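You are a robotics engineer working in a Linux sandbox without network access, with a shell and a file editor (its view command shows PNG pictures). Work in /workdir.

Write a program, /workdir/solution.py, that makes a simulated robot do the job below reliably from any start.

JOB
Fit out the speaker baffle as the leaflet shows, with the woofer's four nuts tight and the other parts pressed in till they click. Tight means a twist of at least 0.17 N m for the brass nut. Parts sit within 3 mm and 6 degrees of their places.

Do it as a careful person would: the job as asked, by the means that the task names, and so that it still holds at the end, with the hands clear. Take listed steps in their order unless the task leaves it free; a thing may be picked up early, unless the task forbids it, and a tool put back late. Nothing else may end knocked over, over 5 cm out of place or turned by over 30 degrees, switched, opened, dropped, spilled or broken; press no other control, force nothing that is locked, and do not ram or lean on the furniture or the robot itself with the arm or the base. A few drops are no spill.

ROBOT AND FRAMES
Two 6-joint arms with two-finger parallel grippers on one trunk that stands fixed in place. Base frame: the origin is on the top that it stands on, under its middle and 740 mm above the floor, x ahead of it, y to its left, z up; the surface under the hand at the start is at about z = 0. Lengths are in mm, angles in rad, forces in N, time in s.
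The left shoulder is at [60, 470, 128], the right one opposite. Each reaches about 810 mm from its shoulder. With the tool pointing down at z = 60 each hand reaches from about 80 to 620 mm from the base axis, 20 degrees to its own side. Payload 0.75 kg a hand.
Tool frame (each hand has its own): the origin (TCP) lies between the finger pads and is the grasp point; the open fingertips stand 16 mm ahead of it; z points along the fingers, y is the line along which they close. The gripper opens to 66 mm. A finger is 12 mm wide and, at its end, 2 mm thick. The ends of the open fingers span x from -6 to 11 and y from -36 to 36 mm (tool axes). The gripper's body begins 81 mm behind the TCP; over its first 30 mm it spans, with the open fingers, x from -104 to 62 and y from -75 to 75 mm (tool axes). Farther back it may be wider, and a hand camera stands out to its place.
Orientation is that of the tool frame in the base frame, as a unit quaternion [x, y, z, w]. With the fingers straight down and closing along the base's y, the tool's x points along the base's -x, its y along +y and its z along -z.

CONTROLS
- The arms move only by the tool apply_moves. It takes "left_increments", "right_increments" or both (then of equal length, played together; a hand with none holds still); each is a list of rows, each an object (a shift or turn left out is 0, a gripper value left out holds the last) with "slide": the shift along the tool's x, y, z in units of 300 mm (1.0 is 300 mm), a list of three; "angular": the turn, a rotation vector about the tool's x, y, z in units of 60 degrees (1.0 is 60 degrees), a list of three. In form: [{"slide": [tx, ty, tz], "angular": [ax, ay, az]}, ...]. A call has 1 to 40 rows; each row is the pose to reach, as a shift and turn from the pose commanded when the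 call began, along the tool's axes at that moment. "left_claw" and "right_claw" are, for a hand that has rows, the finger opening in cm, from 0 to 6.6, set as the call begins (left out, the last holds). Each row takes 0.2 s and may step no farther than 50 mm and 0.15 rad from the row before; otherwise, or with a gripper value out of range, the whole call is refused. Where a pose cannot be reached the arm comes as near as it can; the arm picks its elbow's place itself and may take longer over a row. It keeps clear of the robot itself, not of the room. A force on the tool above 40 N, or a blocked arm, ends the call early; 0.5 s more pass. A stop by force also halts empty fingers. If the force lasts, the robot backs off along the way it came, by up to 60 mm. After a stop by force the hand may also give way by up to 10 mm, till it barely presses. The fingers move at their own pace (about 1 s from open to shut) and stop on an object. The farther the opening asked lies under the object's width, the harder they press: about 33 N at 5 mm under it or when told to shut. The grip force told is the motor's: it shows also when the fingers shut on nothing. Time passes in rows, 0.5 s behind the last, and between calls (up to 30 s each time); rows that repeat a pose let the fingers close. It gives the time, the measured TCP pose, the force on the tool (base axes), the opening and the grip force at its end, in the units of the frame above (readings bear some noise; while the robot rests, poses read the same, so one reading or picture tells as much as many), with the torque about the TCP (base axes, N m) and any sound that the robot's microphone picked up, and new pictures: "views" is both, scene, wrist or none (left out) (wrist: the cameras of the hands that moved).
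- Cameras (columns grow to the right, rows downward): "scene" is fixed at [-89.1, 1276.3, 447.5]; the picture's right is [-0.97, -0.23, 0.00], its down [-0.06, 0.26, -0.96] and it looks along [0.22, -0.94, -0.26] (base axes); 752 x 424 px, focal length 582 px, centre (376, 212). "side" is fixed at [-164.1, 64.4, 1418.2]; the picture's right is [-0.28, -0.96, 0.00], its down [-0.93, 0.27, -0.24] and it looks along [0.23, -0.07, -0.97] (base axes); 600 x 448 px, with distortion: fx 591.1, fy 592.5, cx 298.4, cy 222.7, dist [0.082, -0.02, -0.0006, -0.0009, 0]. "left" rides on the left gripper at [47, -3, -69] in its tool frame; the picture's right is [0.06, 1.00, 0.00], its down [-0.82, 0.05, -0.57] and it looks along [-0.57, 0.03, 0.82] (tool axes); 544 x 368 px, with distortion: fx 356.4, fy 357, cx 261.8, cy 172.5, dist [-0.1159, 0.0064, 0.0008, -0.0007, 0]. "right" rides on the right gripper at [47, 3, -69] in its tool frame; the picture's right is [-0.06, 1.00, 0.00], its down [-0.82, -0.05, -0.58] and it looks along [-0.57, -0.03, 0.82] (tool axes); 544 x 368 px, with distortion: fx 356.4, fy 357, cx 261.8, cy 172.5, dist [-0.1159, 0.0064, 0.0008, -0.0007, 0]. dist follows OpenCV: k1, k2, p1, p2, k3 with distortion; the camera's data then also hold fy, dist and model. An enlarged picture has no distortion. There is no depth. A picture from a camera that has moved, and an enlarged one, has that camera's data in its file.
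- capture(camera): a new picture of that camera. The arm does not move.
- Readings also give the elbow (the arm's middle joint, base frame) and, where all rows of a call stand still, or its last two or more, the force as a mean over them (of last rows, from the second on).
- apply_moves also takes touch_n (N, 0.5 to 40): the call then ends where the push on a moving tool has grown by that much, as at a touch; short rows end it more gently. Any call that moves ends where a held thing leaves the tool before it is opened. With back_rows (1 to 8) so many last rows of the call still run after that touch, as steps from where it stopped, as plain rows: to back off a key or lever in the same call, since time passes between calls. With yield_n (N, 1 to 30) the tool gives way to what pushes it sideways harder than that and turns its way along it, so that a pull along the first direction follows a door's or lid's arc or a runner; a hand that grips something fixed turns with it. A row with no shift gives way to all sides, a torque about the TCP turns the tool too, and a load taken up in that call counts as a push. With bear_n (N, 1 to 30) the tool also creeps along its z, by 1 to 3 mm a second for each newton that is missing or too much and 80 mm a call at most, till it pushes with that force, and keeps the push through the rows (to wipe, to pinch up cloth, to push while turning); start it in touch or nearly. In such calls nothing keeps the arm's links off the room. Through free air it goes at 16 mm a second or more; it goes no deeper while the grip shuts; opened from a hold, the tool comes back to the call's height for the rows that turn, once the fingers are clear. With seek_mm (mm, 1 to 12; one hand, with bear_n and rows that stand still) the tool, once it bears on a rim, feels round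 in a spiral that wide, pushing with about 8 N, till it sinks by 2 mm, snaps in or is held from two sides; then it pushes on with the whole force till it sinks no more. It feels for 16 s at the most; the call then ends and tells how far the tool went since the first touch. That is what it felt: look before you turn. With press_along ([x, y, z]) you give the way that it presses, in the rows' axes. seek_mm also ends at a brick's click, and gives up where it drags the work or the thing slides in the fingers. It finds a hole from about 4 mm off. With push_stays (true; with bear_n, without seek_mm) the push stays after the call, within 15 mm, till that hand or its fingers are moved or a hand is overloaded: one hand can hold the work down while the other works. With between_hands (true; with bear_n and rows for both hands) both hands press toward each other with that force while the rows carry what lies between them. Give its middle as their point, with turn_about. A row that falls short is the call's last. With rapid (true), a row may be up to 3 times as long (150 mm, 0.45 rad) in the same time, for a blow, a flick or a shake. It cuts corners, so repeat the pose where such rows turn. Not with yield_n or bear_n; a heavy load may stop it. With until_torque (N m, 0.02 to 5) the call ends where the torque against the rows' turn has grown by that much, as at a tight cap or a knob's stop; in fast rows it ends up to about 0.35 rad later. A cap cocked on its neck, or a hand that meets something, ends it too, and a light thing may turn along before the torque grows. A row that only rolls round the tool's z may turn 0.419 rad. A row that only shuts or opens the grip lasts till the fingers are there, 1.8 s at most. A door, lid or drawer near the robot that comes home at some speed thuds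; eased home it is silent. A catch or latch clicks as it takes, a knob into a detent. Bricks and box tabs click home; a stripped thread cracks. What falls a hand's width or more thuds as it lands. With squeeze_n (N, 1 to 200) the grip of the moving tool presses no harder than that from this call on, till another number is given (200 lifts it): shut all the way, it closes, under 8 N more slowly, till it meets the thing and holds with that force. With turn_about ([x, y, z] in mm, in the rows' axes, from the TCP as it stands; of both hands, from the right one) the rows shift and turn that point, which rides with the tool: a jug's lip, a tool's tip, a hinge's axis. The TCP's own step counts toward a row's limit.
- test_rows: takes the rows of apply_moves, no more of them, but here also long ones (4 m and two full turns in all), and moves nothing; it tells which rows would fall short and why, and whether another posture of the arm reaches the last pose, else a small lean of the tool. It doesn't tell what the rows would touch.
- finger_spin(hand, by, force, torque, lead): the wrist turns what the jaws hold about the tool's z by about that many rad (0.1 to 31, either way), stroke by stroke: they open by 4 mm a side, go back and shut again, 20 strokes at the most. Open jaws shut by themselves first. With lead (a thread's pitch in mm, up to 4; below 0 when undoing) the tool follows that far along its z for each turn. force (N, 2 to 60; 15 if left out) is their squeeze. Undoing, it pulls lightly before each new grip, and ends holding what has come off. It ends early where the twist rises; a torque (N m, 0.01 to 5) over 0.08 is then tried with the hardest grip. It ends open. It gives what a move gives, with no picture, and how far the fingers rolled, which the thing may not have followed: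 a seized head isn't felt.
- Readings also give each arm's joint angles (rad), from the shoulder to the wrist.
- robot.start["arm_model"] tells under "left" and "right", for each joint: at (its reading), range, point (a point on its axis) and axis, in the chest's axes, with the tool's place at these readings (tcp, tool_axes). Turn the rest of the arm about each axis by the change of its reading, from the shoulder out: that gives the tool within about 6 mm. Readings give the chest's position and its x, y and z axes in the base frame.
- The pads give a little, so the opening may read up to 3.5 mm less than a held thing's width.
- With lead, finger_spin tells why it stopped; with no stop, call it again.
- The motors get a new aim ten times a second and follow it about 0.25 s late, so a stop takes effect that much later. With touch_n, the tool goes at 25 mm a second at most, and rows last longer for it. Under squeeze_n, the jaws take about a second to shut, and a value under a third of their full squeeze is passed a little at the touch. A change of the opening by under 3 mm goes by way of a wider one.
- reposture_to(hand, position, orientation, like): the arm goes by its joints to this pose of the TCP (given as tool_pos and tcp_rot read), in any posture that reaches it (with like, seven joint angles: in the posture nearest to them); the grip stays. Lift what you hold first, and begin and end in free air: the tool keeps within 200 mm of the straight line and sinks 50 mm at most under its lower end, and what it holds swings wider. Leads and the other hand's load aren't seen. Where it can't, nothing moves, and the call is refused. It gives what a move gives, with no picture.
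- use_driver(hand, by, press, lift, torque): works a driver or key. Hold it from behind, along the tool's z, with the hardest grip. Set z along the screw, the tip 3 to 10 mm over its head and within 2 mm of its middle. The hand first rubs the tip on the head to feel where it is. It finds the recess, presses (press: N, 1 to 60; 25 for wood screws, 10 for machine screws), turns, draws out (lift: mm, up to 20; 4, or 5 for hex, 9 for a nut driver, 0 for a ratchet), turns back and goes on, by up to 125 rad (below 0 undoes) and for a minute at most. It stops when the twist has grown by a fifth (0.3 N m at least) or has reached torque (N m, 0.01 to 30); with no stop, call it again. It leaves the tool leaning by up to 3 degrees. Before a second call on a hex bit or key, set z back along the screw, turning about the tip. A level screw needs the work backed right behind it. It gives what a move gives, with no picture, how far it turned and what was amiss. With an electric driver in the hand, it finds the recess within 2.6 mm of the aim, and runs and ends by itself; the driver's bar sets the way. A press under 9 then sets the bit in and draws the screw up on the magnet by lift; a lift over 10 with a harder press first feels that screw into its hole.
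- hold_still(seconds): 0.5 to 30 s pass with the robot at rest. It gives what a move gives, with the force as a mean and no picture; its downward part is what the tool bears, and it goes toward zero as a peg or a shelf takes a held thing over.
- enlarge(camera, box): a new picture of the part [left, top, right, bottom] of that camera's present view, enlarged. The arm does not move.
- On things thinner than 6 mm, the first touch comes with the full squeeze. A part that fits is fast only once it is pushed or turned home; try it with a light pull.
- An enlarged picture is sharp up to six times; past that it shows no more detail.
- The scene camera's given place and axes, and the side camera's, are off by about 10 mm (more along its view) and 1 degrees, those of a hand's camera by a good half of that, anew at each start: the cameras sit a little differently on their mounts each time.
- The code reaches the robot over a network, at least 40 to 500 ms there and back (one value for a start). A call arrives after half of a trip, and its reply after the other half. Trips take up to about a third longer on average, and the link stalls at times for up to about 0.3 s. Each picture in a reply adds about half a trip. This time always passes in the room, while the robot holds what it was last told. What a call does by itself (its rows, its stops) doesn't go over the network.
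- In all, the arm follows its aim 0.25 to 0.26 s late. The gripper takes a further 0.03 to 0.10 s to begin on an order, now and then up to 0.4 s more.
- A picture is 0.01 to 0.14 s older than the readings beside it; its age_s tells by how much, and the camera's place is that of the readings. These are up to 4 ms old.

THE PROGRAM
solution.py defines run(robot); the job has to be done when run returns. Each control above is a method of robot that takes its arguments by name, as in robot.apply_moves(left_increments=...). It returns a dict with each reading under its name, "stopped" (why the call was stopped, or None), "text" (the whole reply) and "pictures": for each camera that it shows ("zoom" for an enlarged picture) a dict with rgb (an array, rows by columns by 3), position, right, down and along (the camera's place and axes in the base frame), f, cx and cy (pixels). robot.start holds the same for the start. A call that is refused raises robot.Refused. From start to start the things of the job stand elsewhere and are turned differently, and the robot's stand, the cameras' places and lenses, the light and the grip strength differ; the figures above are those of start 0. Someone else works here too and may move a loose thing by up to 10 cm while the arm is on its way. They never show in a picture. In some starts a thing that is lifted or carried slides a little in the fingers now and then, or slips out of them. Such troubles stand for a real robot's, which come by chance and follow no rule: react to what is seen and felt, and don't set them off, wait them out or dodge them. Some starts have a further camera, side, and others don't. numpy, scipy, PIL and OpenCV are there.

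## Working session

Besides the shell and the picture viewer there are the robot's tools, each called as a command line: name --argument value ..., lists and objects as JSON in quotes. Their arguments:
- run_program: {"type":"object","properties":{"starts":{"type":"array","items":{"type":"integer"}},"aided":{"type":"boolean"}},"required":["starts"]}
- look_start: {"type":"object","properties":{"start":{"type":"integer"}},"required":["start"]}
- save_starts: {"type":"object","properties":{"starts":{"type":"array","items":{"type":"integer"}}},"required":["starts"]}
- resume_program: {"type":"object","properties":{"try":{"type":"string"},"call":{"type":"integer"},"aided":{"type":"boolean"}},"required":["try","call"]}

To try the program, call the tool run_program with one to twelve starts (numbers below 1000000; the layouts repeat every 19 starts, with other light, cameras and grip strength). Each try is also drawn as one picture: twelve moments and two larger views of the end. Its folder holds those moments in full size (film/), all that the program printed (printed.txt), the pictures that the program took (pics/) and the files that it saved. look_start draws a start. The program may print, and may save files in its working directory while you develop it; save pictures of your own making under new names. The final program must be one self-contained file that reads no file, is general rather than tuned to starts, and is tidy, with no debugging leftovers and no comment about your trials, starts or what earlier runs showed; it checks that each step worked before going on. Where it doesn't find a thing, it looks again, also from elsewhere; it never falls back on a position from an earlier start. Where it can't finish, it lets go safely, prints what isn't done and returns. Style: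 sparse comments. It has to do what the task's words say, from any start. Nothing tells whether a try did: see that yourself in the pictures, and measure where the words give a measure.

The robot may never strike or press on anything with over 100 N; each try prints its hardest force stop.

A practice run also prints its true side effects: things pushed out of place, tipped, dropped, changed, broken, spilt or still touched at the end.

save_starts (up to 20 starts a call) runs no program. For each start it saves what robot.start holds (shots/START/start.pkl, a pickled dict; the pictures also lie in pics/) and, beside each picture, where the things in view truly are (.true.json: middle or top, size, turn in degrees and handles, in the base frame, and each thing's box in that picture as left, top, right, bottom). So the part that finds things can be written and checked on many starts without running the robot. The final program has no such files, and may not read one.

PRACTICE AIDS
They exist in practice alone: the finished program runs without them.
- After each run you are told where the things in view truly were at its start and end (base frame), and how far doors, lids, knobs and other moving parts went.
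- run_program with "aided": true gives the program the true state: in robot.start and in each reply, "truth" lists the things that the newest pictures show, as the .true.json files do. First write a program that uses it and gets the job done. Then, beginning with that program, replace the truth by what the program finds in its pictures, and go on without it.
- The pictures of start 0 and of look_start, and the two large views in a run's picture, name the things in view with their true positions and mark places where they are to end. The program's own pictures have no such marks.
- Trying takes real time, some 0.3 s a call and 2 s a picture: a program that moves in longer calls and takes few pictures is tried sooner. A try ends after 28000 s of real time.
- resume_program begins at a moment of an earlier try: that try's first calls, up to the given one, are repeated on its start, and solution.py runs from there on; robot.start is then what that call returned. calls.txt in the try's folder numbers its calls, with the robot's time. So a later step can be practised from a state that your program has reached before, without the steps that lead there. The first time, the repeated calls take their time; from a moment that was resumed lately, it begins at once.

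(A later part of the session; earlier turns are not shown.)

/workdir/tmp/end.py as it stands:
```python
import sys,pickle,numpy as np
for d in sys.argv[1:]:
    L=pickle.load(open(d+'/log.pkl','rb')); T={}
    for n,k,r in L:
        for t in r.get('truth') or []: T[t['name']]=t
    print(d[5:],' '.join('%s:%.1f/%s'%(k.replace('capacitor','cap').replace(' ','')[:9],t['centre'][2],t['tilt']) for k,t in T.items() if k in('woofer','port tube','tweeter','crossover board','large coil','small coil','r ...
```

run_program --starts '[60,65,66,70,71,58,59,63,67,74]' --aided true

```text
start 60: the program ran to its end; ended at 1858 s after 1239 calls; force stops 1, the hardest at 41 N; side effects: none; picture: runs/029_start60/film.png
truly, at the start (base frame, mm): speaker baffle middle [265.0, 180.0, 29.0], turned -90.0 degrees; woofer middle [325.0, 445.0, 38.0], turned -86.0 degrees; brass nut middle [197.0, 478.0, 18.0], turned -2.0 degrees; brass nut middle [65.0, 607.0, 9.0], turned 178.0 degrees; brass nut middle [389.0, 272.0, 18.0], turned -170.0 degrees; brass nut middle [247.0, 555.0, 18.0], turned 121.0 degrees; tweeter middle [363.0, -115.0, 25.0], turned -90.0 degrees; port tube middle [33.0, -198.0, 33.0], turned -129.0 degrees; crossover board middle [292.0, -40.0, 22.0], turned -90.0 degrees; large coil middle [250.0, -314.0, 11.0], turned 149.0 degrees; small coil middle [302.0, -135.0, 18.0], turned -127.0 degrees; large capacitor middle [245.0, -168.0, 26.0], turned -90.0 degrees; small capacitor middle [192.0, -226.0, 13.0], turned -140.0 degrees; resistor middle [303.0, -184.0, 17.0], turned 159.0 degrees; speaker board middle [280.0, 180.0, 5.0], turned -90.0 degrees; blue t-shirt middle [495.0, -314.0, 60.0]
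truly, at the end (base frame, mm): speaker baffle middle [265.0, 197.0, 29.0], turned -95.0 degrees; woofer middle [272.0, 279.0, 62.0], turned 175.0 degrees; brass nut middle [329.0, 327.0, 44.0], turned 18.0 degrees; brass nut middle [214.0, 231.0, 44.0], turned -12.0 degrees; tweeter middle [250.0, 164.0, 39.0], turned -93.0 degrees; port tube middle [321.0, 151.0, 52.0], turned 66.0 degrees; crossover board middle [255.0, 79.0, 46.0], turned -95.0 degrees; large coil middle [319.0, 73.0, 56.0], turned -174.0 degrees; small coil middle [273.0, 77.0, 54.0], turned -127.0 degrees; large capacitor middle [236.0, 80.0, 62.0], turned -120.0 degrees; small capacitor middle [207.0, 82.0, 58.0], turned -114.0 degrees; resistor middle [180.0, 85.0, 52.0], turned -95.0 degrees; blue t-shirt middle [495.0, -314.0, 60.0]; laundry tub middle [485.0, -313.0, 40.0], turned -90.0 degrees; speaker board middle [279.0, 180.0, 5.0], turned -90.0 degrees; red t-shirt middle [488.0, 668.0, 50.0]
The baffle is fitted out.

start 65: the program ran to its end; ended at 1351 s after 864 calls; force stops 0; side effects: none; picture: runs/029_start65/film.png
truly, at the start (base frame, mm): speaker baffle middle [315.0, 180.0, 29.0], turned -90.0 degrees; woofer middle [375.0, 445.0, 38.0], turned -86.0 degrees; brass nut middle [269.0, 484.0, 18.0], turned 73.0 degrees; brass nut middle [174.0, 555.0, 9.0], turned 70.0 degrees; brass nut middle [322.0, 628.0, 9.0], turned 65.0 degrees; brass nut middle [289.0, 558.0, 18.0], turned -116.0 degrees; tweeter middle [413.0, -115.0, 25.0], turned -90.0 degrees; port tube middle [207.0, -256.0, 33.0], turned -127.0 degrees; crossover board middle [342.0, -40.0, 22.0], turned -90.0 degrees; large coil middle [331.0, -139.0, 20.0], turned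 -31.0 degrees; small coil middle [462.0, 87.0, 15.0], turned 66.0 degrees; large capacitor middle [135.0, -176.0, 17.0], turned 7.0 degrees; small capacitor middle [337.0, -277.0, 13.0], turned 116.0 degrees; resistor middle [221.0, -176.0, 17.0], turned -112.0 degrees; speaker board middle [330.0, 180.0, 5.0], turned -90.0 degrees; speaker leaflet middle [597.0, 179.0, 133.0], turned -89.0 degrees
truly, at the end (base frame, mm): speaker baffle middle [311.0, 184.0, 29.0], turned -91.0 degrees; woofer middle [313.0, 265.0, 62.0], turned -91.0 degrees; brass nut middle [261.0, 320.0, 44.0], turned 14.0 degrees; brass nut middle [259.0, 214.0, 44.0], turned -40.0 degrees; brass nut middle [367.0, 318.0, 44.0], turned 3.0 degrees; brass nut middle [365.0, 212.0, 44.0], turned 145.0 degrees; tweeter middle [299.0, 150.0, 39.0], turned -20.0 degrees; port tube middle [371.0, 141.0, 52.0], turned -75.0 degrees; crossover board middle [309.0, 65.0, 46.0], turned -91.0 degrees; large coil middle [373.0, 64.0, 56.0], turned -12.0 degrees; small coil middle [327.0, 64.0, 54.0], turned -31.0 degrees; large capacitor middle [290.0, 65.0, 62.0], turned -35.0 degrees; small capacitor middle [261.0, 65.0, 58.0], turned -148.0 degrees; resistor middle [234.0, 66.0, 52.0], turned -91.0 degrees; blue t-shirt middle [545.0, -314.0, 60.0]; speaker board middle [330.0, 180.0, 5.0], turned -90.0 degrees
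The baffle is fitted out.

start 66: the program ran to its end; ended at 1118 s after 567 calls; force stops 0; side effects: none; picture: runs/029_start66/film.png
truly, at the start (base frame, mm): speaker baffle middle [385.0, -238.0, 29.0], turned -91.0 degrees; woofer middle [375.0, 45.0, 38.0], turned -86.0 degrees; brass nut middle [276.0, 71.0, 18.0], turned 119.0 degrees; brass nut middle [176.0, 188.0, 9.0], turned 65.0 degrees; brass nut middle [162.0, 93.0, 9.0], turned 136.0 degrees; brass nut middle [221.0, 109.0, 18.0], turned -120.0 degrees; tweeter middle [413.0, -515.0, 25.0], turned -90.0 degrees; port tube middle [350.0, -591.0, 42.0], turned 172.0 degrees; crossover board middle [342.0, -440.0, 22.0], turned -90.0 degrees; large coil middle [342.0, -510.0, 20.0], turned -90.0 degrees; small coil middle [107.0, -613.0, 9.0], turned -132.0 degrees; large capacitor middle [241.0, -642.0, 17.0], turned 7.0 degrees; small capacitor middle [294.0, -519.0, 22.0], turned 47.0 degrees; resistor middle [294.0, -588.0, 17.0], turned -40.0 degrees; red t-shirt middle [538.0, 268.0, 50.0]; laundry tub middle [535.0, 273.0, 40.0], turned -90.0 degrees
truly, at the end (base frame, mm): speaker baffle middle [384.0, -239.0, 29.0], turned -90.0 degrees; woofer middle [386.0, -157.0, 60.0], turned 180.0 degrees; brass nut middle [351.0, -99.0, 45.0], turned 119.0 degrees; brass nut middle [176.0, 188.0, 9.0], turned 65.0 degrees; brass nut middle [162.0, 93.0, 9.0], turned 136.0 degrees; brass nut middle [221.0, 109.0, 18.0], turned -120.0 degrees; tweeter middle [413.0, -515.0, 25.0], turned -90.0 degrees; port tube middle [350.0, -591.0, 42.0], turned 172.0 degrees; crossover board middle [342.0, -440.0, 22.0], turned -90.0 degrees; large coil middle [342.0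, -510.0, 20.0], turned -90.0 degrees; small coil middle [107.0, -613.0, 9.0], turned -132.0 degrees; large capacitor middle [241.0, -642.0, 17.0], turned 7.0 degrees; small capacitor middle [294.0, -519.0, 22.0], turned 47.0 degrees; resistor middle [294.0, -588.0, 17.0], turned -40.0 degrees; speaker board middle [330.0, -220.0, 5.0], turned -90.0 degrees; red t-shirt middle [538.0, 268.0, 50.0]
Stopped, because the brass nut is not in its place.
Not done: brass nut, brass nut, brass nut, brass nut, port tube, tweeter, crossover board, large coil, small coil, resistor, small capacitor, large capacitor.

start 70: the program ran to its end; ended at 1477 s after 957 calls; force stops 0; side effects: none; picture: runs/029_start70/film.png
truly, at the start (base frame, mm): speaker baffle middle [315.0, -220.0, 29.0], turned -90.0 degrees; woofer middle [375.0, 45.0, 38.0], turned -86.0 degrees; brass nut middle [469.0, -143.0, 9.0], turned -157.0 degrees; brass nut middle [347.0, 155.0, 18.0], turned -33.0 degrees; brass nut middle [117.0, 169.0, 9.0], turned -40.0 degrees; brass nut middle [99.0, 49.0, 9.0], turned 2.0 degrees; tweeter middle [229.0, -625.0, 16.0], turned -163.0 degrees; port tube middle [284.0, -703.0, 33.0], turned -67.0 degrees; crossover board middle [342.0, -440.0, 22.0], turned -90.0 degrees; large coil middle [91.0, -605.0, 11.0], turned 15.0 degrees; small coil middle [159.0, -293.0, 9.0], turned 28.0 degrees; large capacitor middle [373.0, -528.0, 26.0], turned 169.0 degrees; small capacitor middle [289.0, -500.0, 22.0], turned 78.0 degrees; resistor middle [361.0, -592.0, 17.0], turned -118.0 degrees; red t-shirt middle [538.0, 268.0, 50.0]; laundry tub middle [535.0, 273.0, 40.0], turned -90.0 degrees
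truly, at the end (base frame, mm): speaker baffle middle [312.0, -222.0, 29.0], turned -89.0 degrees; woofer middle [310.0, -140.0, 62.0], turned -89.0 degrees; brass nut middle [364.0, -192.0, 44.0], turned 42.0 degrees; brass nut middle [258.0, -194.0, 44.0], turned -71.0 degrees; brass nut middle [362.0, -86.0, 44.0], turned -66.0 degrees; brass nut middle [256.0, -88.0, 44.0], turned -23.0 degrees; tweeter middle [300.0, -257.0, 39.0], turned -63.0 degrees; port tube middle [372.0, -263.0, 52.0], turned 16.0 degrees; crossover board middle [314.0, -341.0, 46.0], turned -89.0 degrees; large coil middle [378.0, -340.0, 56.0], turned 114.0 degrees; small coil middle [332.0, -341.0, 54.0], turned -2.0 degrees; large capacitor middle [295.0, -342.0, 62.0], turned -145.0 degrees; small capacitor middle [266.0, -342.0, 58.0], turned 124.0 degrees; resistor middle [239.0, -343.0, 52.0], turned -89.0 degrees; speaker board middle [330.0, -220.0, 5.0], turned -90.0 degrees; red t-shirt middle [538.0, 268.0, 50.0]
The baffle is fitted out.

start 71: the program ran to its end; ended at 1278 s after 731 calls; force stops 0; side effects: none; picture: runs/029_start71/film.png
truly, at the start (base frame, mm): speaker baffle middle [315.0, -20.0, 29.0], turned -90.0 degrees; woofer middle [375.0, 245.0, 38.0], turned -86.0 degrees; brass nut middle [440.0, -12.0, 18.0], turned -16.0 degrees; brass nut middle [172.0, 348.0, 9.0], turned -122.0 degrees; brass nut middle [341.0, 342.0, 18.0], turned 60.0 degrees; brass nut middle [215.0, 380.0, 9.0], turned -3.0 degrees; tweeter middle [413.0, -315.0, 25.0], turned -90.0 degrees; port tube middle [284.0, -464.0, 33.0], turned 100.0 degrees; crossover board middle [342.0, -240.0, 22.0], turned -90.0 degrees; large coil middle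 [342.0, -310.0, 20.0], turned -90.0 degrees; small coil middle [156.0, -9.0, 9.0], turned -135.0 degrees; large capacitor middle [335.0, -373.0, 26.0], turned 77.0 degrees; small capacitor middle [464.0, -183.0, 13.0], turned -63.0 degrees; resistor middle [230.0, -404.0, 15.0], turned -141.0 degrees; speaker board middle [330.0, -20.0, 5.0], turned -90.0 degrees; speaker leaflet middle [598.0, -4.0, 133.0], turned -87.0 degrees
truly, at the end (base frame, mm): speaker baffle middle [314.0, -18.0, 29.0], turned -90.0 degrees; woofer middle [314.0, 64.0, 62.0], turned -90.0 degrees; brass nut middle [261.0, 117.0, 44.0], turned -70.0 degrees; brass nut middle [261.0, 11.0, 44.0], turned 172.0 degrees; brass nut middle [367.0, 10.0, 44.0], turned -94.0 degrees; brass nut middle [367.0, 116.0, 44.0], turned -15.0 degrees; tweeter middle [301.0, -52.0, 39.0], turned -52.0 degrees; port tube middle [373.0, -61.0, 52.0], turned 146.0 degrees; crossover board middle [313.0, -137.0, 46.0], turned -90.0 degrees; large coil middle [377.0, -138.0, 56.0], turned -68.0 degrees; small coil middle [331.0, -138.0, 54.0], turned 178.0 degrees; large capacitor middle [294.0, -137.0, 62.0], turned 161.0 degrees; small capacitor middle [265.0, -137.0, 58.0], turned 152.0 degrees; resistor middle [238.0, -137.0, 52.0], turned -91.0 degrees; red t-shirt middle [538.0, 468.0, 50.0]; blue t-shirt middle [545.0, -514.0, 60.0]
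The baffle is fitted out.

start 58: the program ran to its end; ended at 1765 s after 1047 calls; force stops 0; side effects: none; picture: runs/029_start58/film.png
truly, at the start (base frame, mm): speaker baffle middle [315.0, 30.0, 29.0], turned -90.0 degrees; woofer middle [375.0, 295.0, 38.0], turned -86.0 degrees; brass nut middle [477.0, 150.0, 11.0], turned -87.0 degrees; brass nut middle [196.0, 389.0, 10.0], turned -9.0 degrees; brass nut middle [316.0, 465.0, 9.0], turned -83.0 degrees; brass nut middle [288.0, 390.0, 18.0], turned -157.0 degrees; tweeter middle [413.0, -265.0, 25.0], turned -90.0 degrees; port tube middle [393.0, -338.0, 42.0], turned -83.0 degrees; crossover board middle [342.0, -190.0, 22.0], turned -90.0 degrees; large coil middle [342.0, -260.0, 20.0], turned -90.0 degrees; small coil middle [273.0, -368.0, 9.0], turned -169.0 degrees; large capacitor middle [237.0, -440.0, 17.0], turned 165.0 degrees; small capacitor middle [166.0, -366.0, 13.0], turned -60.0 degrees; resistor middle [182.0, -324.0, 6.0], turned -66.0 degrees; speaker board middle [330.0, 30.0, 5.0], turned -90.0 degrees; speaker leaflet middle [599.0, 50.0, 133.0], turned -92.0 degrees
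truly, at the end (base frame, mm): speaker baffle middle [326.0, 63.0, 29.0], turned -100.0 degrees; woofer middle [341.0, 144.0, 62.0], turned -100.0 degrees; brass nut middle [297.0, 206.0, 44.0], turned 8.0 degrees; brass nut middle [279.0, 101.0, 44.0], turned -88.0 degrees; brass nut middle [402.0, 187.0, 44.0], turned -144.0 degrees; brass nut middle [383.0, 83.0, 44.0], turned 141.0 degrees; tweeter middle [308.0, 32.0, 39.0], turned -53.0 degrees; port tube middle [378.0, 12.0, 52.0], turned 58.0 degrees; crossover board middle [305.0, -54.0, 46.0], turned -100.0 degrees; large coil middle [368.0, -65.0, 56.0], turned -76.0 degrees; small coil middle [323.0, -57.0, 54.0], turned 134.0 degrees; large capacitor middle [286.0, -50.0, 62.0], turned -179.0 degrees; small capacitor middle [258.0, -46.0, 58.0], turned -25.0 degrees; resistor middle [231.0, -41.0, 52.0], turned -100.0 degrees; red t-shirt middle [538.0, 518.0, 50.0]; blue t-shirt middle [545.0, -464.0, 60.0]
The baffle is fitted out.

start 59: the program ran to its end; ended at 1168 s after 782 calls; force stops 0; side effects: none; picture: runs/029_start59/film.png
truly, at the start (base frame, mm): speaker baffle middle [265.0, 30.0, 29.0], turned -90.0 degrees; woofer middle [325.0, 295.0, 38.0], turned -86.0 degrees; brass nut middle [128.0, 54.0, 9.0], turned 87.0 degrees; brass nut middle [268.0, 431.0, 9.0], turned -26.0 degrees; brass nut middle [83.0, 348.0, 9.0], turned 20.0 degrees; tweeter middle [363.0, -265.0, 25.0], turned -90.0 degrees; port tube middle [315.0, -325.0, 42.0], turned -90.0 degrees; crossover board middle [292.0, -190.0, 22.0], turned -90.0 degrees; large coil middle [238.0, -364.0, 16.0], turned 42.0 degrees; small coil middle [253.0, -257.0, 18.0], turned -128.0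 degrees; large capacitor middle [435.0, -135.0, 11.0], turned 91.0 degrees; small capacitor middle [10.0, -306.0, 13.0], turned 118.0 degrees; resistor middle [163.0, -369.0, 6.0], turned -152.0 degrees; speaker board middle [280.0, 30.0, 5.0], turned -90.0 degrees; speaker leaflet middle [556.0, -5.0, 133.0], turned -90.0 degrees; blue t-shirt middle [495.0, -464.0, 60.0]
truly, at the end (base frame, mm): speaker baffle middle [263.0, 33.0, 29.0], turned -91.0 degrees; woofer middle [265.0, 115.0, 62.0], turned -91.0 degrees; brass nut middle [213.0, 168.0, 44.0], turned 61.0 degrees; brass nut middle [319.0, 167.0, 44.0], turned 8.0 degrees; brass nut middle [211.0, 62.0, 44.0], turned 8.0 degrees; brass nut middle [317.0, 61.0, 44.0], turned 179.0 degrees; tweeter middle [251.0, -1.0, 39.0], turned -65.0 degrees; port tube middle [323.0, -10.0, 52.0], turned -123.0 degrees; crossover board middle [261.0, -86.0, 46.0], turned -91.0 degrees; large coil middle [325.0, -88.0, 56.0], turned -2.0 degrees; small coil middle [279.0, -87.0, 54.0], turned -145.0 degrees; large capacitor middle [242.0, -86.0, 62.0], turned 8.0 degrees; small capacitor middle [213.0, -86.0, 58.0], turned 40.0 degrees; resistor middle [186.0, -85.0, 52.0], turned 89.0 degrees; blue t-shirt middle [495.0, -464.0, 60.0]; red t-shirt middle [488.0, 518.0, 50.0]
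The baffle is fitted out.

start 63: the program ran to its end; ended at 1107 s after 734 calls; force stops 0; side effects: none; picture: runs/029_start63/film.png
truly, at the start (base frame, mm): speaker baffle middle [315.0, 80.0, 29.0], turned -90.0 degrees; woofer middle [375.0, 345.0, 38.0], turned -86.0 degrees; brass nut middle [452.0, 225.0, 18.0], turned -29.0 degrees; brass nut middle [143.0, 160.0, 9.0], turned -64.0 degrees; brass nut middle [215.0, 419.0, 18.0], turned -2.0 degrees; brass nut middle [102.0, 360.0, 9.0], turned 102.0 degrees; tweeter middle [337.0, -235.0, 25.0], turned 75.0 degrees; port tube middle [327.0, -324.0, 33.0], turned -137.0 degrees; crossover board middle [342.0, -140.0, 22.0], turned -90.0 degrees; large coil middle [255.0, -348.0, 11.0], turned 119.0 degrees; small coil middle [153.0, -271.0, 9.0], turned -26.0 degrees; large capacitor middle [448.0, -70.0, 26.0], turned -167.0 degrees; small capacitor middle [254.0, -283.0, 22.0], turned -31.0 degrees; resistor middle [124.0, -363.0, 8.0], turned -179.0 degrees; speaker board middle [330.0, 80.0, 5.0], turned -90.0 degrees; speaker leaflet middle [591.0, 114.0, 133.0], turned -89.0 degrees
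truly, at the end (base frame, mm): speaker baffle middle [312.0, 82.0, 29.0], turned -89.0 degrees; woofer middle [311.0, 163.0, 62.0], turned -90.0 degrees; brass nut middle [365.0, 111.0, 44.0], turned -15.0 degrees; brass nut middle [258.0, 216.0, 44.0], turned -69.0 degrees; brass nut middle [364.0, 217.0, 44.0], turned -47.0 degrees; brass nut middle [259.0, 110.0, 44.0], turned 95.0 degrees; tweeter middle [300.0, 48.0, 39.0], turned 100.0 degrees; port tube middle [372.0, 40.0, 52.0], turned -77.0 degrees; crossover board middle [313.0, -37.0, 46.0], turned -89.0 degrees; large coil middle [377.0, -37.0, 56.0], turned 146.0 degrees; small coil middle [331.0, -37.0, 54.0], turned -71.0 degrees; large capacitor middle [294.0, -37.0, 62.0], turned 173.0 degrees; small capacitor middle [265.0, -38.0, 58.0], turned -51.0 degrees; resistor middle [238.0, -38.0, 52.0], turned 91.0 degrees; blue t-shirt middle [545.0, -414.0, 60.0]; laundry tub middle [535.0, -413.0, 40.0], turned -90.0 degrees
The baffle is fitted out.

start 67: the program ran to its end; ended at 1226 s after 761 calls; force stops 0; side effects: none; picture: runs/029_start67/film.png
truly, at the start (base frame, mm): speaker baffle middle [315.0, -220.0, 29.0], turned -90.0 degrees; woofer middle [375.0, 45.0, 38.0], turned -86.0 degrees; brass nut middle [94.0, 135.0, 9.0], turned -93.0 degrees; brass nut middle [302.0, 211.0, 9.0], turned 164.0 degrees; brass nut middle [206.0, 70.0, 18.0], turned -179.0 degrees; brass nut middle [225.0, 175.0, 9.0], turned 173.0 degrees; tweeter middle [413.0, -515.0, 25.0], turned -90.0 degrees; port tube middle [365.0, -575.0, 42.0], turned -90.0 degrees; crossover board middle [369.0, -430.0, 22.0], turned 86.0 degrees; large coil middle [342.0, -510.0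, 20.0], turned -90.0 degrees; small coil middle [93.0, -579.0, 9.0], turned -117.0 degrees; large capacitor middle [241.0, -581.0, 26.0], turned -70.0 degrees; small capacitor middle [218.0, -647.0, 13.0], turned -109.0 degrees; resistor middle [288.0, -626.0, 8.0], turned 71.0 degrees; speaker board middle [330.0, -220.0, 5.0], turned -90.0 degrees; red t-shirt middle [538.0, 268.0, 50.0]
truly, at the end (base frame, mm): speaker baffle middle [310.0, -221.0, 29.0], turned -90.0 degrees; woofer middle [310.0, -139.0, 62.0], turned -180.0 degrees; brass nut middle [257.0, -193.0, 44.0], turned -142.0 degrees; brass nut middle [362.0, -86.0, 44.0], turned 70.0 degrees; brass nut middle [256.0, -87.0, 44.0], turned 151.0 degrees; brass nut middle [363.0, -192.0, 44.0], turned 127.0 degrees; tweeter middle [298.0, -255.0, 39.0], turned -42.0 degrees; port tube middle [370.0, -263.0, 52.0], turned 12.0 degrees; crossover board middle [311.0, -340.0, 46.0], turned -90.0 degrees; large coil middle [375.0, -340.0, 56.0], turned -72.0 degrees; small coil middle [329.0, -340.0, 54.0], turned -29.0 degrees; large capacitor middle [291.0, -340.0, 62.0], turned -1.0 degrees; small capacitor middle [263.0, -341.0, 58.0], turned -25.0 degrees; resistor middle [236.0, -341.0, 52.0], turned -90.0 degrees; speaker board middle [330.0, -220.0, 5.0], turned -90.0 degrees; red t-shirt middle [538.0, 268.0, 50.0]
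The baffle is fitted out.

start 74: the program ran to its end; ended at 1638 s after 1005 calls; force stops 0; side effects: none; picture: runs/029_start74/film.png
truly, at the start (base frame, mm): speaker baffle middle [315.0, -220.0, 29.0], turned -90.0 degrees; woofer middle [345.0, 54.0, 38.0], turned -178.0 degrees; brass nut middle [137.0, -208.0, 9.0], turned -100.0 degrees; brass nut middle [103.0, 161.0, 9.0], turned -83.0 degrees; brass nut middle [282.0, 236.0, 9.0], turned 90.0 degrees; brass nut middle [237.0, 63.0, 18.0], turned -76.0 degrees; tweeter middle [413.0, -515.0, 25.0], turned -90.0 degrees; port tube middle [251.0, -708.0, 33.0], turned 49.0 degrees; crossover board middle [342.0, -440.0, 22.0], turned -90.0 degrees; large coil middle [305.0, -516.0, 20.0], turned -12.0 degrees; small coil middle [97.0, -584.0, 9.0], turned 15.0 degrees; large capacitor middle [339.0, -578.0, 26.0], turned -14.0 degrees; small capacitor middle [186.0, -542.0, 8.0], turned -98.0 degrees; resistor middle [295.0, -580.0, 17.0], turned 87.0 degrees; red t-shirt middle [538.0, 268.0, 50.0]; laundry tub middle [535.0, 273.0, 40.0], turned -90.0 degrees
truly, at the end (base frame, mm): speaker baffle middle [318.0, -219.0, 29.0], turned -93.0 degrees; woofer middle [324.0, -137.0, 62.0], turned 177.0 degrees; brass nut middle [373.0, -194.0, 44.0], turned -142.0 degrees; brass nut middle [267.0, -187.0, 44.0], turned -149.0 degrees; brass nut middle [379.0, -88.0, 44.0], turned 22.0 degrees; brass nut middle [273.0, -81.0, 44.0], turned -136.0 degrees; tweeter middle [304.0, -252.0, 39.0], turned -36.0 degrees; port tube middle [375.0, -265.0, 52.0], turned 128.0 degrees; crossover board middle [311.0, -338.0, 46.0], turned -93.0 degrees; large coil middle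 [375.0, -342.0, 56.0], turned 15.0 degrees; small coil middle [329.0, -339.0, 54.0], turned 92.0 degrees; large capacitor middle [292.0, -337.0, 62.0], turned 62.0 degrees; small capacitor middle [263.0, -335.0, 58.0], turned -76.0 degrees; resistor middle [236.0, -334.0, 52.0], turned -94.0 degrees; speaker board middle [331.0, -219.0, 5.0], turned -90.0 degrees; red t-shirt middle [538.0, 268.0, 50.0]
The baffle is fitted out.
```

```bash
cd /workdir && cp -r src /tmp/src_bak10 && for d in runs/029_*; do echo "== $d"; grep -a SETBACK $d/out.txt | cut -c1-150; done; python3 tmp/end.py runs/029_* 2>&1 | cut -c1-260
```

```text
== runs/029_start58
SETBACK the baffle is not where it was 417.60 
SETBACK the nut is not between the fingers 461.10 stopped in row 7 (left hand): the torque grew by the amount asked;=
SETBACK the baffle is not where it was 472.30 
SETBACK the nut is not between the fingers 562.10 stopped in row 8 (left hand): the torque grew by the amount asked;=
SETBACK the baffle is not where it was 571.40 
SETBACK the nut is not between the fingers 618.10 stopped in row 25 (left hand): the held thing left the tool;=
SETBACK the nut is not between the fingers 646.30 stopped in row 22 (left hand): the held thing left the tool;=
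SETBACK the baffle is not where it was 654.40 
== runs/029_start59
== runs/029_start60
SETBACK the left hand was stopped 158.90 stopped in row 9 (left hand): the force on the tool passed its limit at 41 N (the readings are from after the
SETBACK the nut does not come tight 1213.80 stopped in row 7 (left hand): the torque grew by the amount asked;=
SETBACK the port tube is not where it was 1415.10 
SETBACK the right hand has no way there 1436.60 
== runs/029_start63
SETBACK the right hand was stopped 832.80 stopped in row 1 (right hand): the held thing left the tool;=
== runs/029_start65
SETBACK the large coil is not where it was 1020.40 
SETBACK the left hand was stopped 1113.10 stopped in row 11 (left hand): the held thing left the tool;=
SETBACK the small coil is not where it was 1146.10 
== runs/029_start66
SETBACK the right hand was stopped 468.40 stopped in row 8 (right hand): the held thing left the tool;=
SETBACK the brass nut is not where it was 500.10 
SETBACK the brass nut is not in its place 554.40 
SETBACK the baffle is not where it was 572.30 
SETBACK the brass nut is not where it was 614.80 
SETBACK the brass nut is not in its place 697.70 
SETBACK the brass nut is not in its place 746.80 
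SETBACK the brass nut is not in its place 844.00 
SETBACK the brass nut is not where it was 875.10 
SETBACK the brass nut is not in its place 970.70 
SETBACK the brass nut is not where it was 1002.90 
SETBACK the brass nut is not in its place 1110.80 
== runs/029_start67
== runs/029_start70
SETBACK the right hand was stopped 1264.50 stopped in row 7 (right hand): the held thing left the tool;=
== runs/029_start71
== runs/029_start74
SETBACK the baffle is not where it was 957.90 
SETBACK the right hand was stopped 1298.40 stopped in row 13 (right hand): the held thing left the tool;=
SETBACK the large coil is not where it was 1320.50 
SETBACK the right hand fell short 1387.40 
029_start58 woofer:62.0/0 tweeter:39.0/0 porttube:52.0/0 crossover:46.0/0 largecoil:56.0/0 smallcoil:54.0/0 largecap:62.0/0 smallcap:58.0/1 resistor:52.0/0
029_start59 woofer:62.0/0 tweeter:39.0/0 porttube:52.0/0 crossover:46.0/0 largecoil:56.0/0 smallcoil:54.0/0 largecap:62.0/0 smallcap:58.0/0 resistor:52.0/0
029_start60 woofer:62.0/0 tweeter:39.0/0 porttube:52.0/0 crossover:46.0/0 largecoil:56.0/0 smallcoil:54.0/0 largecap:62.0/0 smallcap:58.0/2 resistor:52.0/0
029_start63 woofer:62.0/0 tweeter:39.0/0 porttube:52.0/0 crossover:46.0/0 largecoil:56.0/0 smallcoil:54.0/0 largecap:62.0/0 smallcap:58.0/0 resistor:52.0/0
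029_start65 woofer:62.0/0 tweeter:39.0/0 porttube:52.0/0 crossover:46.0/0 largecoil:56.0/0 smallcoil:54.0/0 largecap:62.0/0 smallcap:58.0/0 resistor:52.0/0
029_start66 woofer:60.0/3 tweeter:25.0/0 porttube:42.0/0 crossover:22.0/0 largecoil:20.0/0 smallcoil:9.0/0 largecap:17.0/0 smallcap:22.0/0 resistor:17.0/0
029_start67 woofer:62.0/0 tweeter:39.0/0 porttube:52.0/0 crossover:46.0/0 largecoil:56.0/0 smallcoil:54.0/0 largecap:62.0/0 smallcap:58.0/0 resistor:52.0/0
029_start70 woofer:62.0/0 tweeter:39.0/0 porttube:52.0/0 crossover:46.0/0 largecoil:56.0/0 smallcoil:54.0/0 largecap:62.0/0 smallcap:58.0/0 resistor:52.0/0
029_start71 woofer:62.0/0 tweeter:39.0/0 porttube:52.0/0 crossover:46.0/0 largecoil:56.0/0 smallcoil:54.0/0 largecap:62.0/0 smallcap:58.0/0 resistor:52.0/0
029_start74 woofer:62.0/0 tweeter:39.0/0 porttube:52.0/0 crossover:46.0/0 largecoil:56.0/0 smallcoil:54.0/0 largecap:62.0/0 smallcap:58.0/0 resistor:52.0/0
```

```bash
cd /workdir && cat src/k_fit.py src/l_job.py
```

```text
class Porter:
    """Picks parts up and sets them down."""

    def __init__(self, scout, planner):
        self.scout, self.planner, self.hands, self.bench = scout, planner, scout.hands, scout.bench
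        self.way_back = None

    def inspect(self, part, arm, like):
        """Finds the part's exact pose from close by, and tells how clearly it shows."""
        least = {PORT: 0.42, SMALL_CAPACITOR: 0.42, RESISTOR: 0.55}.get(part.kind, 0.5)
        for last in (False, True):
            outlooks = ((other, self.hands.outlook(other, part, like)) for other in sorted(self.hands.arms, key=lambda other: other is not arm))
            viewer, tool = next((outlook for outlook in outlooks if outlook[1]), (None, None))
            if not tool:
                break
            self.hands.go(viewer, tool, claw=OPEN)
            view = viewer.look(part.bounds(20))
            fit = self.scout.recognise(view, part, 20)
            log('  truth', truth(part), now())
            if fit.share < least or fit.count < 80 or view.discoloured(part.kind, fit.pose):
                break
            part.pose = untwisted(part.kind, fit.pose)
            if last or part.facing(view.pose.p) > 0.33:
                return fit.share
        self.scout.find_again(part)
        raise Setback('the %s is not where it was' % part.kind.name)

    def prepare(self, part, slot):
        """A plan for the part, made after a look with the arm that is to take it."""
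        picks = self.planner.picks(part)
        plan, seen_by = self.planner.direct(part, slot, picks) or next(iter(picks), None), None
        for _ in range(2):
            arm = plan.arm if plan else min(self.hands.arms, key=lambda arm: norm(arm.linkage.shoulder - part.middle))
            if arm is not seen_by:
                share = self.inspect(part, arm, (part.pose @ plan.grasp).R if plan else None)
                plan, seen_by = self.planner.plan(part, slot), arm
        log(part.kind.name, plan.arm.side, 'final' if plan.final else 'relay', plan.cost, 'lean', 180 - plan.grasp.tilt / DEG, 'to', plan.goal.p, 'tilt', plan.goal.tilt / DEG, 't', now())
        return plan, share

    def pick(self, part, plan, share):
        arm, kind, tool = plan.arm, part.kind, part.pose @ plan.grasp
        back = -tool.axis * (((tool.p - part.pose @ kind.shape.points) @ tool.axis).max() + TIP + 10)
        self.planner.failed.append(tool)
        self.hands.go(arm, tool.shifted(back), claw=plan.opening)
        view = arm.look()
        poses = [part.pose] + slide([view], kind, [part.pose], part.middle, 7, max(0.6, kind.size / 40))
        others = self.bench.screens(part.middle, [part])
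        fit = max((view.fit(kind.alone, pose, (10, 7, 5), trust_of((2, 2, 1), (0.3, 0.3, 1.5)), others) for pose in poses), key=merit)
        log(' before grasp', fit.pose.minus(part.pose) * (1, 1, 1, 57, 57, 57), fit.share, fit.count, truth(part))
        draw(view, [(kind.alone, fit.pose, others)], 'pre' + kind.name)
        if fit.count > 20 and fit.share < max(0.3, 0.55 * share):
            raise Setback('the %s has moved' % kind.name)
        part.pose, tool = fit.pose, fit.pose @ plan.grasp
        arm.settle(tool.shifted(back), 2.5)
        arm.line(tool, 7)
        if arm.settle(tool, 1.5) > 4:
            raise Setback('the hand does not get down to the %s' % kind.name)
        arm.grip(0)
        log(' gripped', arm.opening, 'of', plan.width, tool.minus(arm.tool)[:3], felt(arm))
        if abs(arm.opening - plan.width + 1) > 4:
            arm.grip(plan.width + 4)
            raise Setback('the fingers missed the %s' % kind.name)
        self.planner.failed.pop()
        held = arm.tool.inv() @ part.pose
        R = swing(held.R @ plan.grasp.R[:, 1], EY) @ held.R
        arm.load, arm.held = part, Pose(R, held @ (UP * kind.height / 2) * (1, 0, 1) - R[:, 2] * kind.height / 2)
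        self.way_back = plan._replace(goal=part.pose)
        arm.line(arm.tool.shifted(UP * 18), 8, rest=0)

    def check_load(self, arm, view):
        """Sees how the part sits in the fingers; tells whether it shows there."""
        kind, tool = arm.load.kind, arm.tool
        trust, pose = trust_of((2, 0.7, 2), (1, 3, 1), tool.R), tool @ arm.held
        fit = view.fit(kind.alone, pose, (14, 8, 5, 4), trust)
        for enough, n in ((0.55, 1), (0.46, 2)):
            if fit.share < enough:
                for x, z, turn in itertools.product(range(-n, n + 1), range(-1, 2 * n + 1), range(-n, n + 1)):
                    slid = tool @ Pose(spin(EY * turn * 14 * DEG), (5 * x, 0, 4 * z)) @ arm.held
                    fit = max(fit, view.fit(kind.alone, slid, (14, 8, 5, 4), trust), key=lambda fit: fit.share * min(fit.count, 40))
        log(' in hand', (tool.inv() @ fit.pose).minus(arm.held) * (1, 1, 1, 57, 57, 57), (tool.inv() @ fit.pose).p, fit.share, fit.count, arm.opening)
        if fit.share > 0.38:
            arm.held = tool.inv() @ fit.pose
        arm.load.pose = tool @ arm.held
        return fit.share > 0.38

    def release(self, arm, opening):
        if arm.force[2] > 18:
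            arm.relax()
        arm.relax(claw=opening)
        if arm.opening < min(opening, OPEN) - 3:
            arm.grip(opening)
        arm.load = None
        arm.line(arm.tool.shifted(UP * 15 - arm.tool.axis * 35), 12)

    def set_down(self, plan):
        arm, part = plan.arm, plan.arm.load
        points, opening = part.kind.shape.points, min(plan.opening, plan.width + 10)

        def tool():
            righted = plan.goal @ arm.held.inv()
            return righted if self.bench.clearance(arm, righted, opening, part) > 0 else plan.goal @ plan.grasp

        self.hands.go(arm, tool().shifted(UP * 22))
        self.check_load(arm, arm.look())
        lower = (tool() @ arm.held @ points)[:, 2].min() - (plan.goal @ points)[:, 2].min() + 1.5
        arm.line(tool().shifted(-UP * lower), 5, bear=0)
        part.pose = untwisted(part.kind, arm.tool @ arm.held)
        log(' set down', part.pose.p - plan.goal.p, felt(arm))
        self.release(arm, opening)

    def recover(self):
        """Leaves the hands empty and raised."""
        for arm in list(self.hands.out):
            for _ in range(3):
                with contextlib.suppress(Setback):
                    self.put_back(arm)
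            arm.load = None
            with contextlib.suppress(Setback):
                arm.relax(claw=arm.opening + 8)
                arm.line(arm.raised(arm.tool, 100), 12)

    def put_back(self, arm):
        if part := arm.load:
            arm.grip(0)
            if arm.opening > 5:
                return self.set_down(self.way_back)
            x, y, _ = below = arm.tool @ arm.held @ (UP * part.kind.height / 2)
            part.pose = resting(part.kind, self.way_back.goal.R, x, y, self.bench.ground(below))
            arm.load, self.scout.dropped = None, True
            log(' DROPPED', part.kind.name, below)


class Fitter:
    """Puts parts into their slots and makes them fast."""

    # The fingers' opening and the point for pressing a part in with the fingertips, where that is not its top with shut fingers.
    BUTTONS = {PORT: (29.5, (0, 0, 66)), CROSSOVER: (41, (0, -3, PLATE)), LARGE_COIL: (0, (0, -14, 22)), SMALL_COIL: (12, (0, 0, 18))}

    def __init__(self, porter):
        self.porter, self.planner, self.hands, self.bench = porter, porter.planner, porter.hands, porter.bench
        self.least_share = 0.38

    @property
    def clicks(self):
        return sum(arm.snaps - arm.pops for arm in self.hands.arms)

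    @staticmethod
    def home(kind, clicked, force):
        """Whether to stop pressing; a firm push near an end of the crossover board would lever it off."""
        return clicked and (kind in COILS or kind is RESISTOR or force > 12)

    def sight(self, view, slot):
        """Updates the baffle's pose so that it is exact at the slot."""
        bench, carrier = self.bench, self.bench.carrier(slot)
        on_baffle = carrier.seat or Pose()
        point = carrier.pose @ slot.place.p
        others = bench.screens(point, [bench.baffle] + [part for part in bench.fitted if part.kind is not NUT])
        spans, play = ((7, 5, 3), 0.4) if any(arm.load and arm.load.kind in BULKY for arm in self.hands.arms) else ((14, 8, 5, 4), 1)
        rough = view.fit(bench.assembly, bench.baffle.pose, spans, trust_of(vec(2.5, 2.5, 1) * play, vec(0.3, 0.3, 0.7) * play), others)
        if bench.overhang() > 15:
            rocked = [view.fit(bench.assembly, pose, spans, trust_of(2.5 * play, 0.7 * play), others) for pose in bench.rockings()]
            rough = max([rough] + rocked, key=merit)
        if rough.count > 50 and rough.share < self.least_share:
            self.least_share *= 0.9
            log(' CARRIER LOST', rough.share, rough.count)
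            draw(view, [(bench.assembly, rough.pose, others)], 'lost' + slot.kind.name)
            raise Astray('the baffle is not where it was')
        bench.move_baffle(rough.pose)
        others = bench.screens(point, [carrier])
        fit = view.fit(carrier.kind.alone, carrier.pose, (4, 3), trust_of((0.7, 0.7, 0.3), (0.1, 0.1, 0.3)), others)
        exact, level = fit.pose @ slot.place.p, Pose((fit.pose @ on_baffle.inv()).R)
        if bench.overhang() <= 15 or level.tilt < 1.5 * DEG:
            level = flat(0, 0, 0, level.yaw)
        bench.move_baffle(level.shifted(exact - level @ on_baffle @ slot.place.p))
        log(' carrier', exact - point, 'yaw', level.yaw / DEG, 'z', bench.baffle.pose.p[2], 'tilt', level.axis[:2] * 57, rough.share, rough.count, fit.share, fit.count)
        draw(view, [(carrier.kind.alone, fit.pose, others)] + [(a.load.kind.alone, a.load.pose, ()) for a in self.hands.arms if a.load], 'hover' + slot.kind.name)

    def preview(self, slot, plan):
        """Sights the slot with the empty hand, from where a bulky part will hide it."""
        tool = self.bench.carrier(slot).pose @ plan.goal @ plan.grasp
        self.hands.go(plan.arm, plan.arm.raised(tool.shifted(UP * (slot.travel + 30)), 85), claw=OPEN)
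        self.sight(plan.arm.look(), slot)

    def insert(self, slot, plan):
        """Puts the held part into its slot and lets go of it."""
        arm, part, carrier = plan.arm, plan.arm.load, self.bench.carrier(slot)
        planned = (carrier.pose @ plan.goal @ plan.grasp).R

        def goal(height):
            place = carrier.pose @ plan.goal @ flat(0, 0, height, twist / part.kind.radius)
            if part.kind.period:
                return place @ arm.held.inv()
            R = swing(planned @ arm.held.axis, place.axis) @ planned
            return Pose(R, place.p - R @ arm.held.p)

        for twist, height in ((0, 30), (1.2, 15), (-1.2, 15)):
            self.hands.go(arm, goal(slot.travel + height))
            for close in (False, True):
                if close:
                    arm.line(goal(slot.travel + 13), 8)
                view = arm.look()
                if not self.porter.check_load(arm, view):
                    raise Setback('the %s does not show in the fingers' % part.kind.name)
                if close or part.kind not in BULKY:
                    self.sight(view, slot)
                if self.bench.clearance(arm, goal(0), plan.width + 4, part) < -0.5:
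                    raise Setback('the %s sits askew in the fingers' % part.kind.name)
            log(' hover', arm.tool.p - goal(0).p, goal(0).minus(arm.tool)[3:] * 57, felt(arm))
            if self.sink(arm, slot, goal(0)):
                part.seat = (carrier.seat or Pose()) @ (plan.goal if part.kind.period else slot.place)
                self.bench.move_baffle(self.bench.baffle.pose)
                with contextlib.suppress(Setback):
                    self.porter.release(arm, plan.width + 10)
                arm.load = None
                return
            arm.relax()
            arm.line(arm.tool.shifted(UP * (goal(slot.travel + 6).p - arm.tool.p)), 4)
        self.planner.failed.append(goal(0))
        raise Setback('the %s does not go in' % part.kind.name)

    def sink(self, arm, slot, goal):
        """Lowers the part till it rests or clicks, feeling for the hole if it stands on the rim; tells whether it is in.
        Coils are let go on their posts, since a hand that holds a seated coil pries the crossover board off."""
        end = slot.travel - 6 if slot.kind in COILS else -3
        rim = max(slot.travel - 4.5, 2) + 3 * (slot.kind in CAPACITORS)
        most = 4 if slot.kind in UNCLIPPED + COILS else 10 if slot.kind is RESISTOR else 22
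        snaps, sought = arm.snaps, False
        for force in arm.descend(goal, slot.travel):
            height = arm.tool.p[2] - goal.p[2]
            clicked = arm.snaps > snaps and height < 4
            if arm.opening < 5:
                raise Setback('the %s has slipped out' % slot.kind.name)
            if height < end or height < rim and force > most or self.home(slot.kind, clicked, force):
                return True
            if height > rim and force > 11 and not clicked:
                if sought:
                    return False
                arm.relax()
                arm.feel_in()
                sought = True
                log('  sought', arm.tool.p - goal.p, felt(arm))
        return height < rim

    def review(self, arm, slot, part, sure=False):
        """Looks whether a fitted part is in its place, and tells how far over that it stands."""
        view = arm.look()
        self.sight(view, slot)
        trust = trust_of((0.5, 0.5, 1.5), 6) if part.kind in CAPACITORS else trust_of((0.5, 0.5, 3), 0.5)
        fit = view.fit(part.kind.alone, part.pose, (12, 9, 6, 4), trust, self.bench.screens(part.middle, [part]))
        height = fit.pose.p[2] - part.pose.p[2]
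        part.askew = part.kind in CAPACITORS and fit.pose.tilt > 3.5 * DEG
        log(' review', part.pose.inv() @ fit.pose.p, 'tilt', fit.pose.tilt / DEG, fit.share, fit.count, truth(part), truth(self.bench.baffle))
        draw(view, [(part.kind.alone, fit.pose, ())], 'review' + part.kind.name)
        if not sure and (fit.share < 0.48 or height > 5 or view.discoloured(part.kind, fit.pose)):
            part.seat, part.turned, self.porter.scout.dropped = None, 0.0, True
            raise Setback('the %s is not in its place' % part.kind.name)
        return height

    def press(self, slot, part):
        """Presses on a fitted part with the fingertips till it clicks."""
        opening, point = self.BUTTONS.get(part.kind, (0, UP * part.kind.height))
        arm, tool = self.planner.touch(part, point, opening)
        on_part, snaps = part.pose.inv() @ tool, arm.snaps
        self.hands.go(arm, tool.shifted(UP * 30), claw=max(opening, 30))
        height = max(self.review(arm, slot, part), 0)
        tool = part.pose @ on_part
        arm.line(tool.shifted(UP * (height + 13)), 8, claw=opening, rest=3)
        for force in arm.descend(tool, height + 2):
            if force > 22 or arm.tool.p[2] < tool.p[2] + (2.5 if self.home(part.kind, arm.snaps > snaps, force) else -6):
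                break
        arm.relax()
        arm.line(arm.tool.shifted(UP * 35), 8)
        if part.askew:
            arm.grip(30)
            self.review(arm, slot, part, sure=True)

    def screw(self, slot, nut):
        """Runs a nut down its stud by strokes of the wrist, then tightens it."""
        play = 29
        arm, tool = self.planner.touch(nut, UP * 3.5, play)

        def grasp(off_axis=0.0):
            R = swing(arm.tool.axis, -nut.pose.axis) @ arm.tool.R
            return Pose(R, nut.pose @ (UP * 3.5) - R @ vec(off_axis, 0, TIP))

        rolls = [(self.bench.clearance(arm, tool @ flat(0, 0, 0, roll - arm.solve(tool)[5]), play + 6, nut) > 0, roll)
                 for roll in np.linspace(-2.8, 2.8, 29)]
        free = max(([roll for _, roll in run] for clear, run in itertools.groupby(rolls, lambda r: r[0]) if clear), key=len, default=[0])
        first, last = free[0], free[-1]
        if last - first < 1.5:
            self.planner.failed.append(tool)
            raise Setback('there is no room to turn the nut')
        self.hands.go(arm, tool.shifted(UP * 30), claw=play)
        self.review(arm, slot, nut)
        arm.line(grasp(), 7)
        log(' screw', arm.side, first, last, now())
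        snug, stops, slips = False, 0, 0
        for stroke in range(round(110 / (last - first)) + 12):
            pulled = norm((arm.tool.p - grasp().p)[:2]) > 3 and stroke > 0
            arm.roll(max(first, min(arm.q[5], last - 1.2) - 0.2) if snug else first, 0.41, 2, claw=play)
            if snug or pulled:
                height = self.review(arm, slot, nut, sure=True)
            arm.settle(grasp(2.5 * snug), 1.2 if snug else 1.6, 1)
            start = arm.q[5]
            log('  stroke from', arm.tool.p - grasp().p, 'q5', start, felt(arm))
            if snug:
                stopped = arm.roll(start + 1.1, 0.05, 5, claw=0, until_torque=max(0.2, 0.28 - 0.02 * slips))
            else:
                if stroke % 9 == 0:
                    arm.grip(0)
                    arm.push(5)
                stopped = arm.roll(last, 0.41 if nut.turned < 30 else 0.2, 4, claw=0, until_torque=0.12)
            nut.turned += arm.q[5] - start
            log('  tighten' if snug else '  turn', nut.turned, arm.tool.p - grasp().p, 'q5', arm.q[5], felt(arm))
            if stroke % 9 == 0:
                arm.relax()
            if arm.opening < 8:
                raise Setback('the nut is not between the fingers')
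            stops = stops + 1 if 'torque' in stopped else 0
            slips += snug and not stops and nut.turned > 36
            snug = stops > 0
            if stops == 3:
                if nut.turned > 30 or height < -2.5:
                    return self.porter.release(arm, play)
                arm.roll(first, 0.2, 0)
                nut.turned, snug, stops = 0.0, False, 0
        raise Setback('the nut does not come tight')


class Job:
    """Works through the leaflet's steps."""

    def __init__(self, robot):
        arms = [Arm(robot, side) for side in ('left', 'right')]
        self.bench = Bench(arms)
        self.hands = Hands(arms, self.bench)
        self.scout = Scout(self.hands)
        self.porter = Porter(self.scout, Planner(self.bench, arms))
        self.fitter = Fitter(self.porter)
        self.placed, self.done, self.unheard = {}, set(), 0
        self.heights = itertools.cycle([(300, 260), (400, 350), (340,)])

    def persist(self, tries, step, *args):
        for tries_left in range(tries - 1, -1, -1):
            try:
                return step(*args)
            except Setback as setback:
                log('SETBACK', setback, now(), last_text())
                self.porter.recover()
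                if isinstance(setback, Astray):
                    self.scout.find_baffle_again()
                if not tries_left:
                    raise

    def place(self, slot):
        """Takes a part to its slot, by way of other places if need be."""
        if not self.bench.loose(slot.kind):
            self.scout.find_rest(next(self.heights))
        target = self.bench.carrier(slot).pose @ slot.place.p
        part = min(self.bench.loose(slot.kind), key=lambda part: norm(part.middle - target), default=None)
        if not part:
            raise Setback('the %s was not found' % slot.kind.name)
        part.tries += 1
        if part.tries > 4:
            self.scout.find_again(part)
            raise Setback('the %s was not taken' % slot.kind.name)
        for _ in range(4):
            plan, share = self.porter.prepare(part, slot)
            if plan.final and part.kind in BULKY:
                self.fitter.preview(slot, plan)
            self.porter.pick(part, plan, share)
            if plan.final:
                return self.fit(slot, part, plan)
            self.porter.set_down(plan)
            part.moves += 1
        raise Setback('the %s cannot be brought to its place' % slot.kind.name)

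    def fit(self, slot, part, plan):
        clicks = self.fitter.clicks
        self.fitter.insert(slot, plan)
        with contextlib.suppress(Astray):
            self.fitter.review(plan.arm, slot, part, sure=self.fitter.clicks > clicks)
        return part

    def clipped(self):
        return [slot for slot, part in self.placed.items() if part.seat and slot.kind not in UNCLIPPED]

    def clicks_missing(self):
        return max(len(self.clipped()) - self.fitter.clicks, 0)

    def secure(self):
        """Presses parts again if they lean or while a click is missing: first the latest and what carries it, then the others."""
        slots = self.clipped()[::-1]
        for slot in (slots[:1] + [slot for slot in slots[1:] if slot.kind is CROSSOVER]) * 2 + slots[1:]:
            part = self.placed[slot]
            if part.seat and (part.askew or self.clicks_missing() > self.unheard):
                with contextlib.suppress(Setback):
                    self.persist(1, self.fitter.press, slot, part)
        self.unheard = self.clicks_missing()

    def step(self, slot):
        if slot not in self.placed or not self.placed[slot].seat:
            self.placed.pop(slot, None)
            self.done.discard(slot)
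            self.placed[slot] = self.place(slot)
        if slot.kind is NUT:
            self.fitter.screw(slot, self.placed[slot])
        self.secure()
        self.done.add(slot)
        log('DONE', slot.kind.name, 'clicks', self.fitter.clicks, now())

    def undone(self):
        return [slot for slot in STEPS if slot not in self.done or not self.placed[slot].seat]

    def work(self):
        self.persist(3, self.scout.survey)
        if self.scout.missing():
            self.scout.find_rest(next(self.heights))
        log('surveyed', now(), 'missing', [kind.name for kind in self.scout.missing()], survey_report(self))
        for _ in range(len(STEPS) + 4):
            if self.undone():
                self.persist(12, self.step, self.undone()[0])
            elif self.unheard:
                self.unheard = 0
                self.secure()

    def stand_clear(self):
        for arm in list(self.hands.out):
            with contextlib.suppress(Setback):
                self.persist(2, self.hands.park, arm)


def run(robot):
    job = Job(robot)
    try:
        job.work()
    except Setback as setback:
        print('Stopped, because %s.' % setback)
    job.stand_clear()
    if job.undone():
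        print('Not done: %s.' % ', '.join(slot.kind.name for slot in job.undone()))
    elif job.clicks_missing():
        print('All parts are in, but not all were heard to click.')
    else:
        print('The baffle is fitted out.')
```

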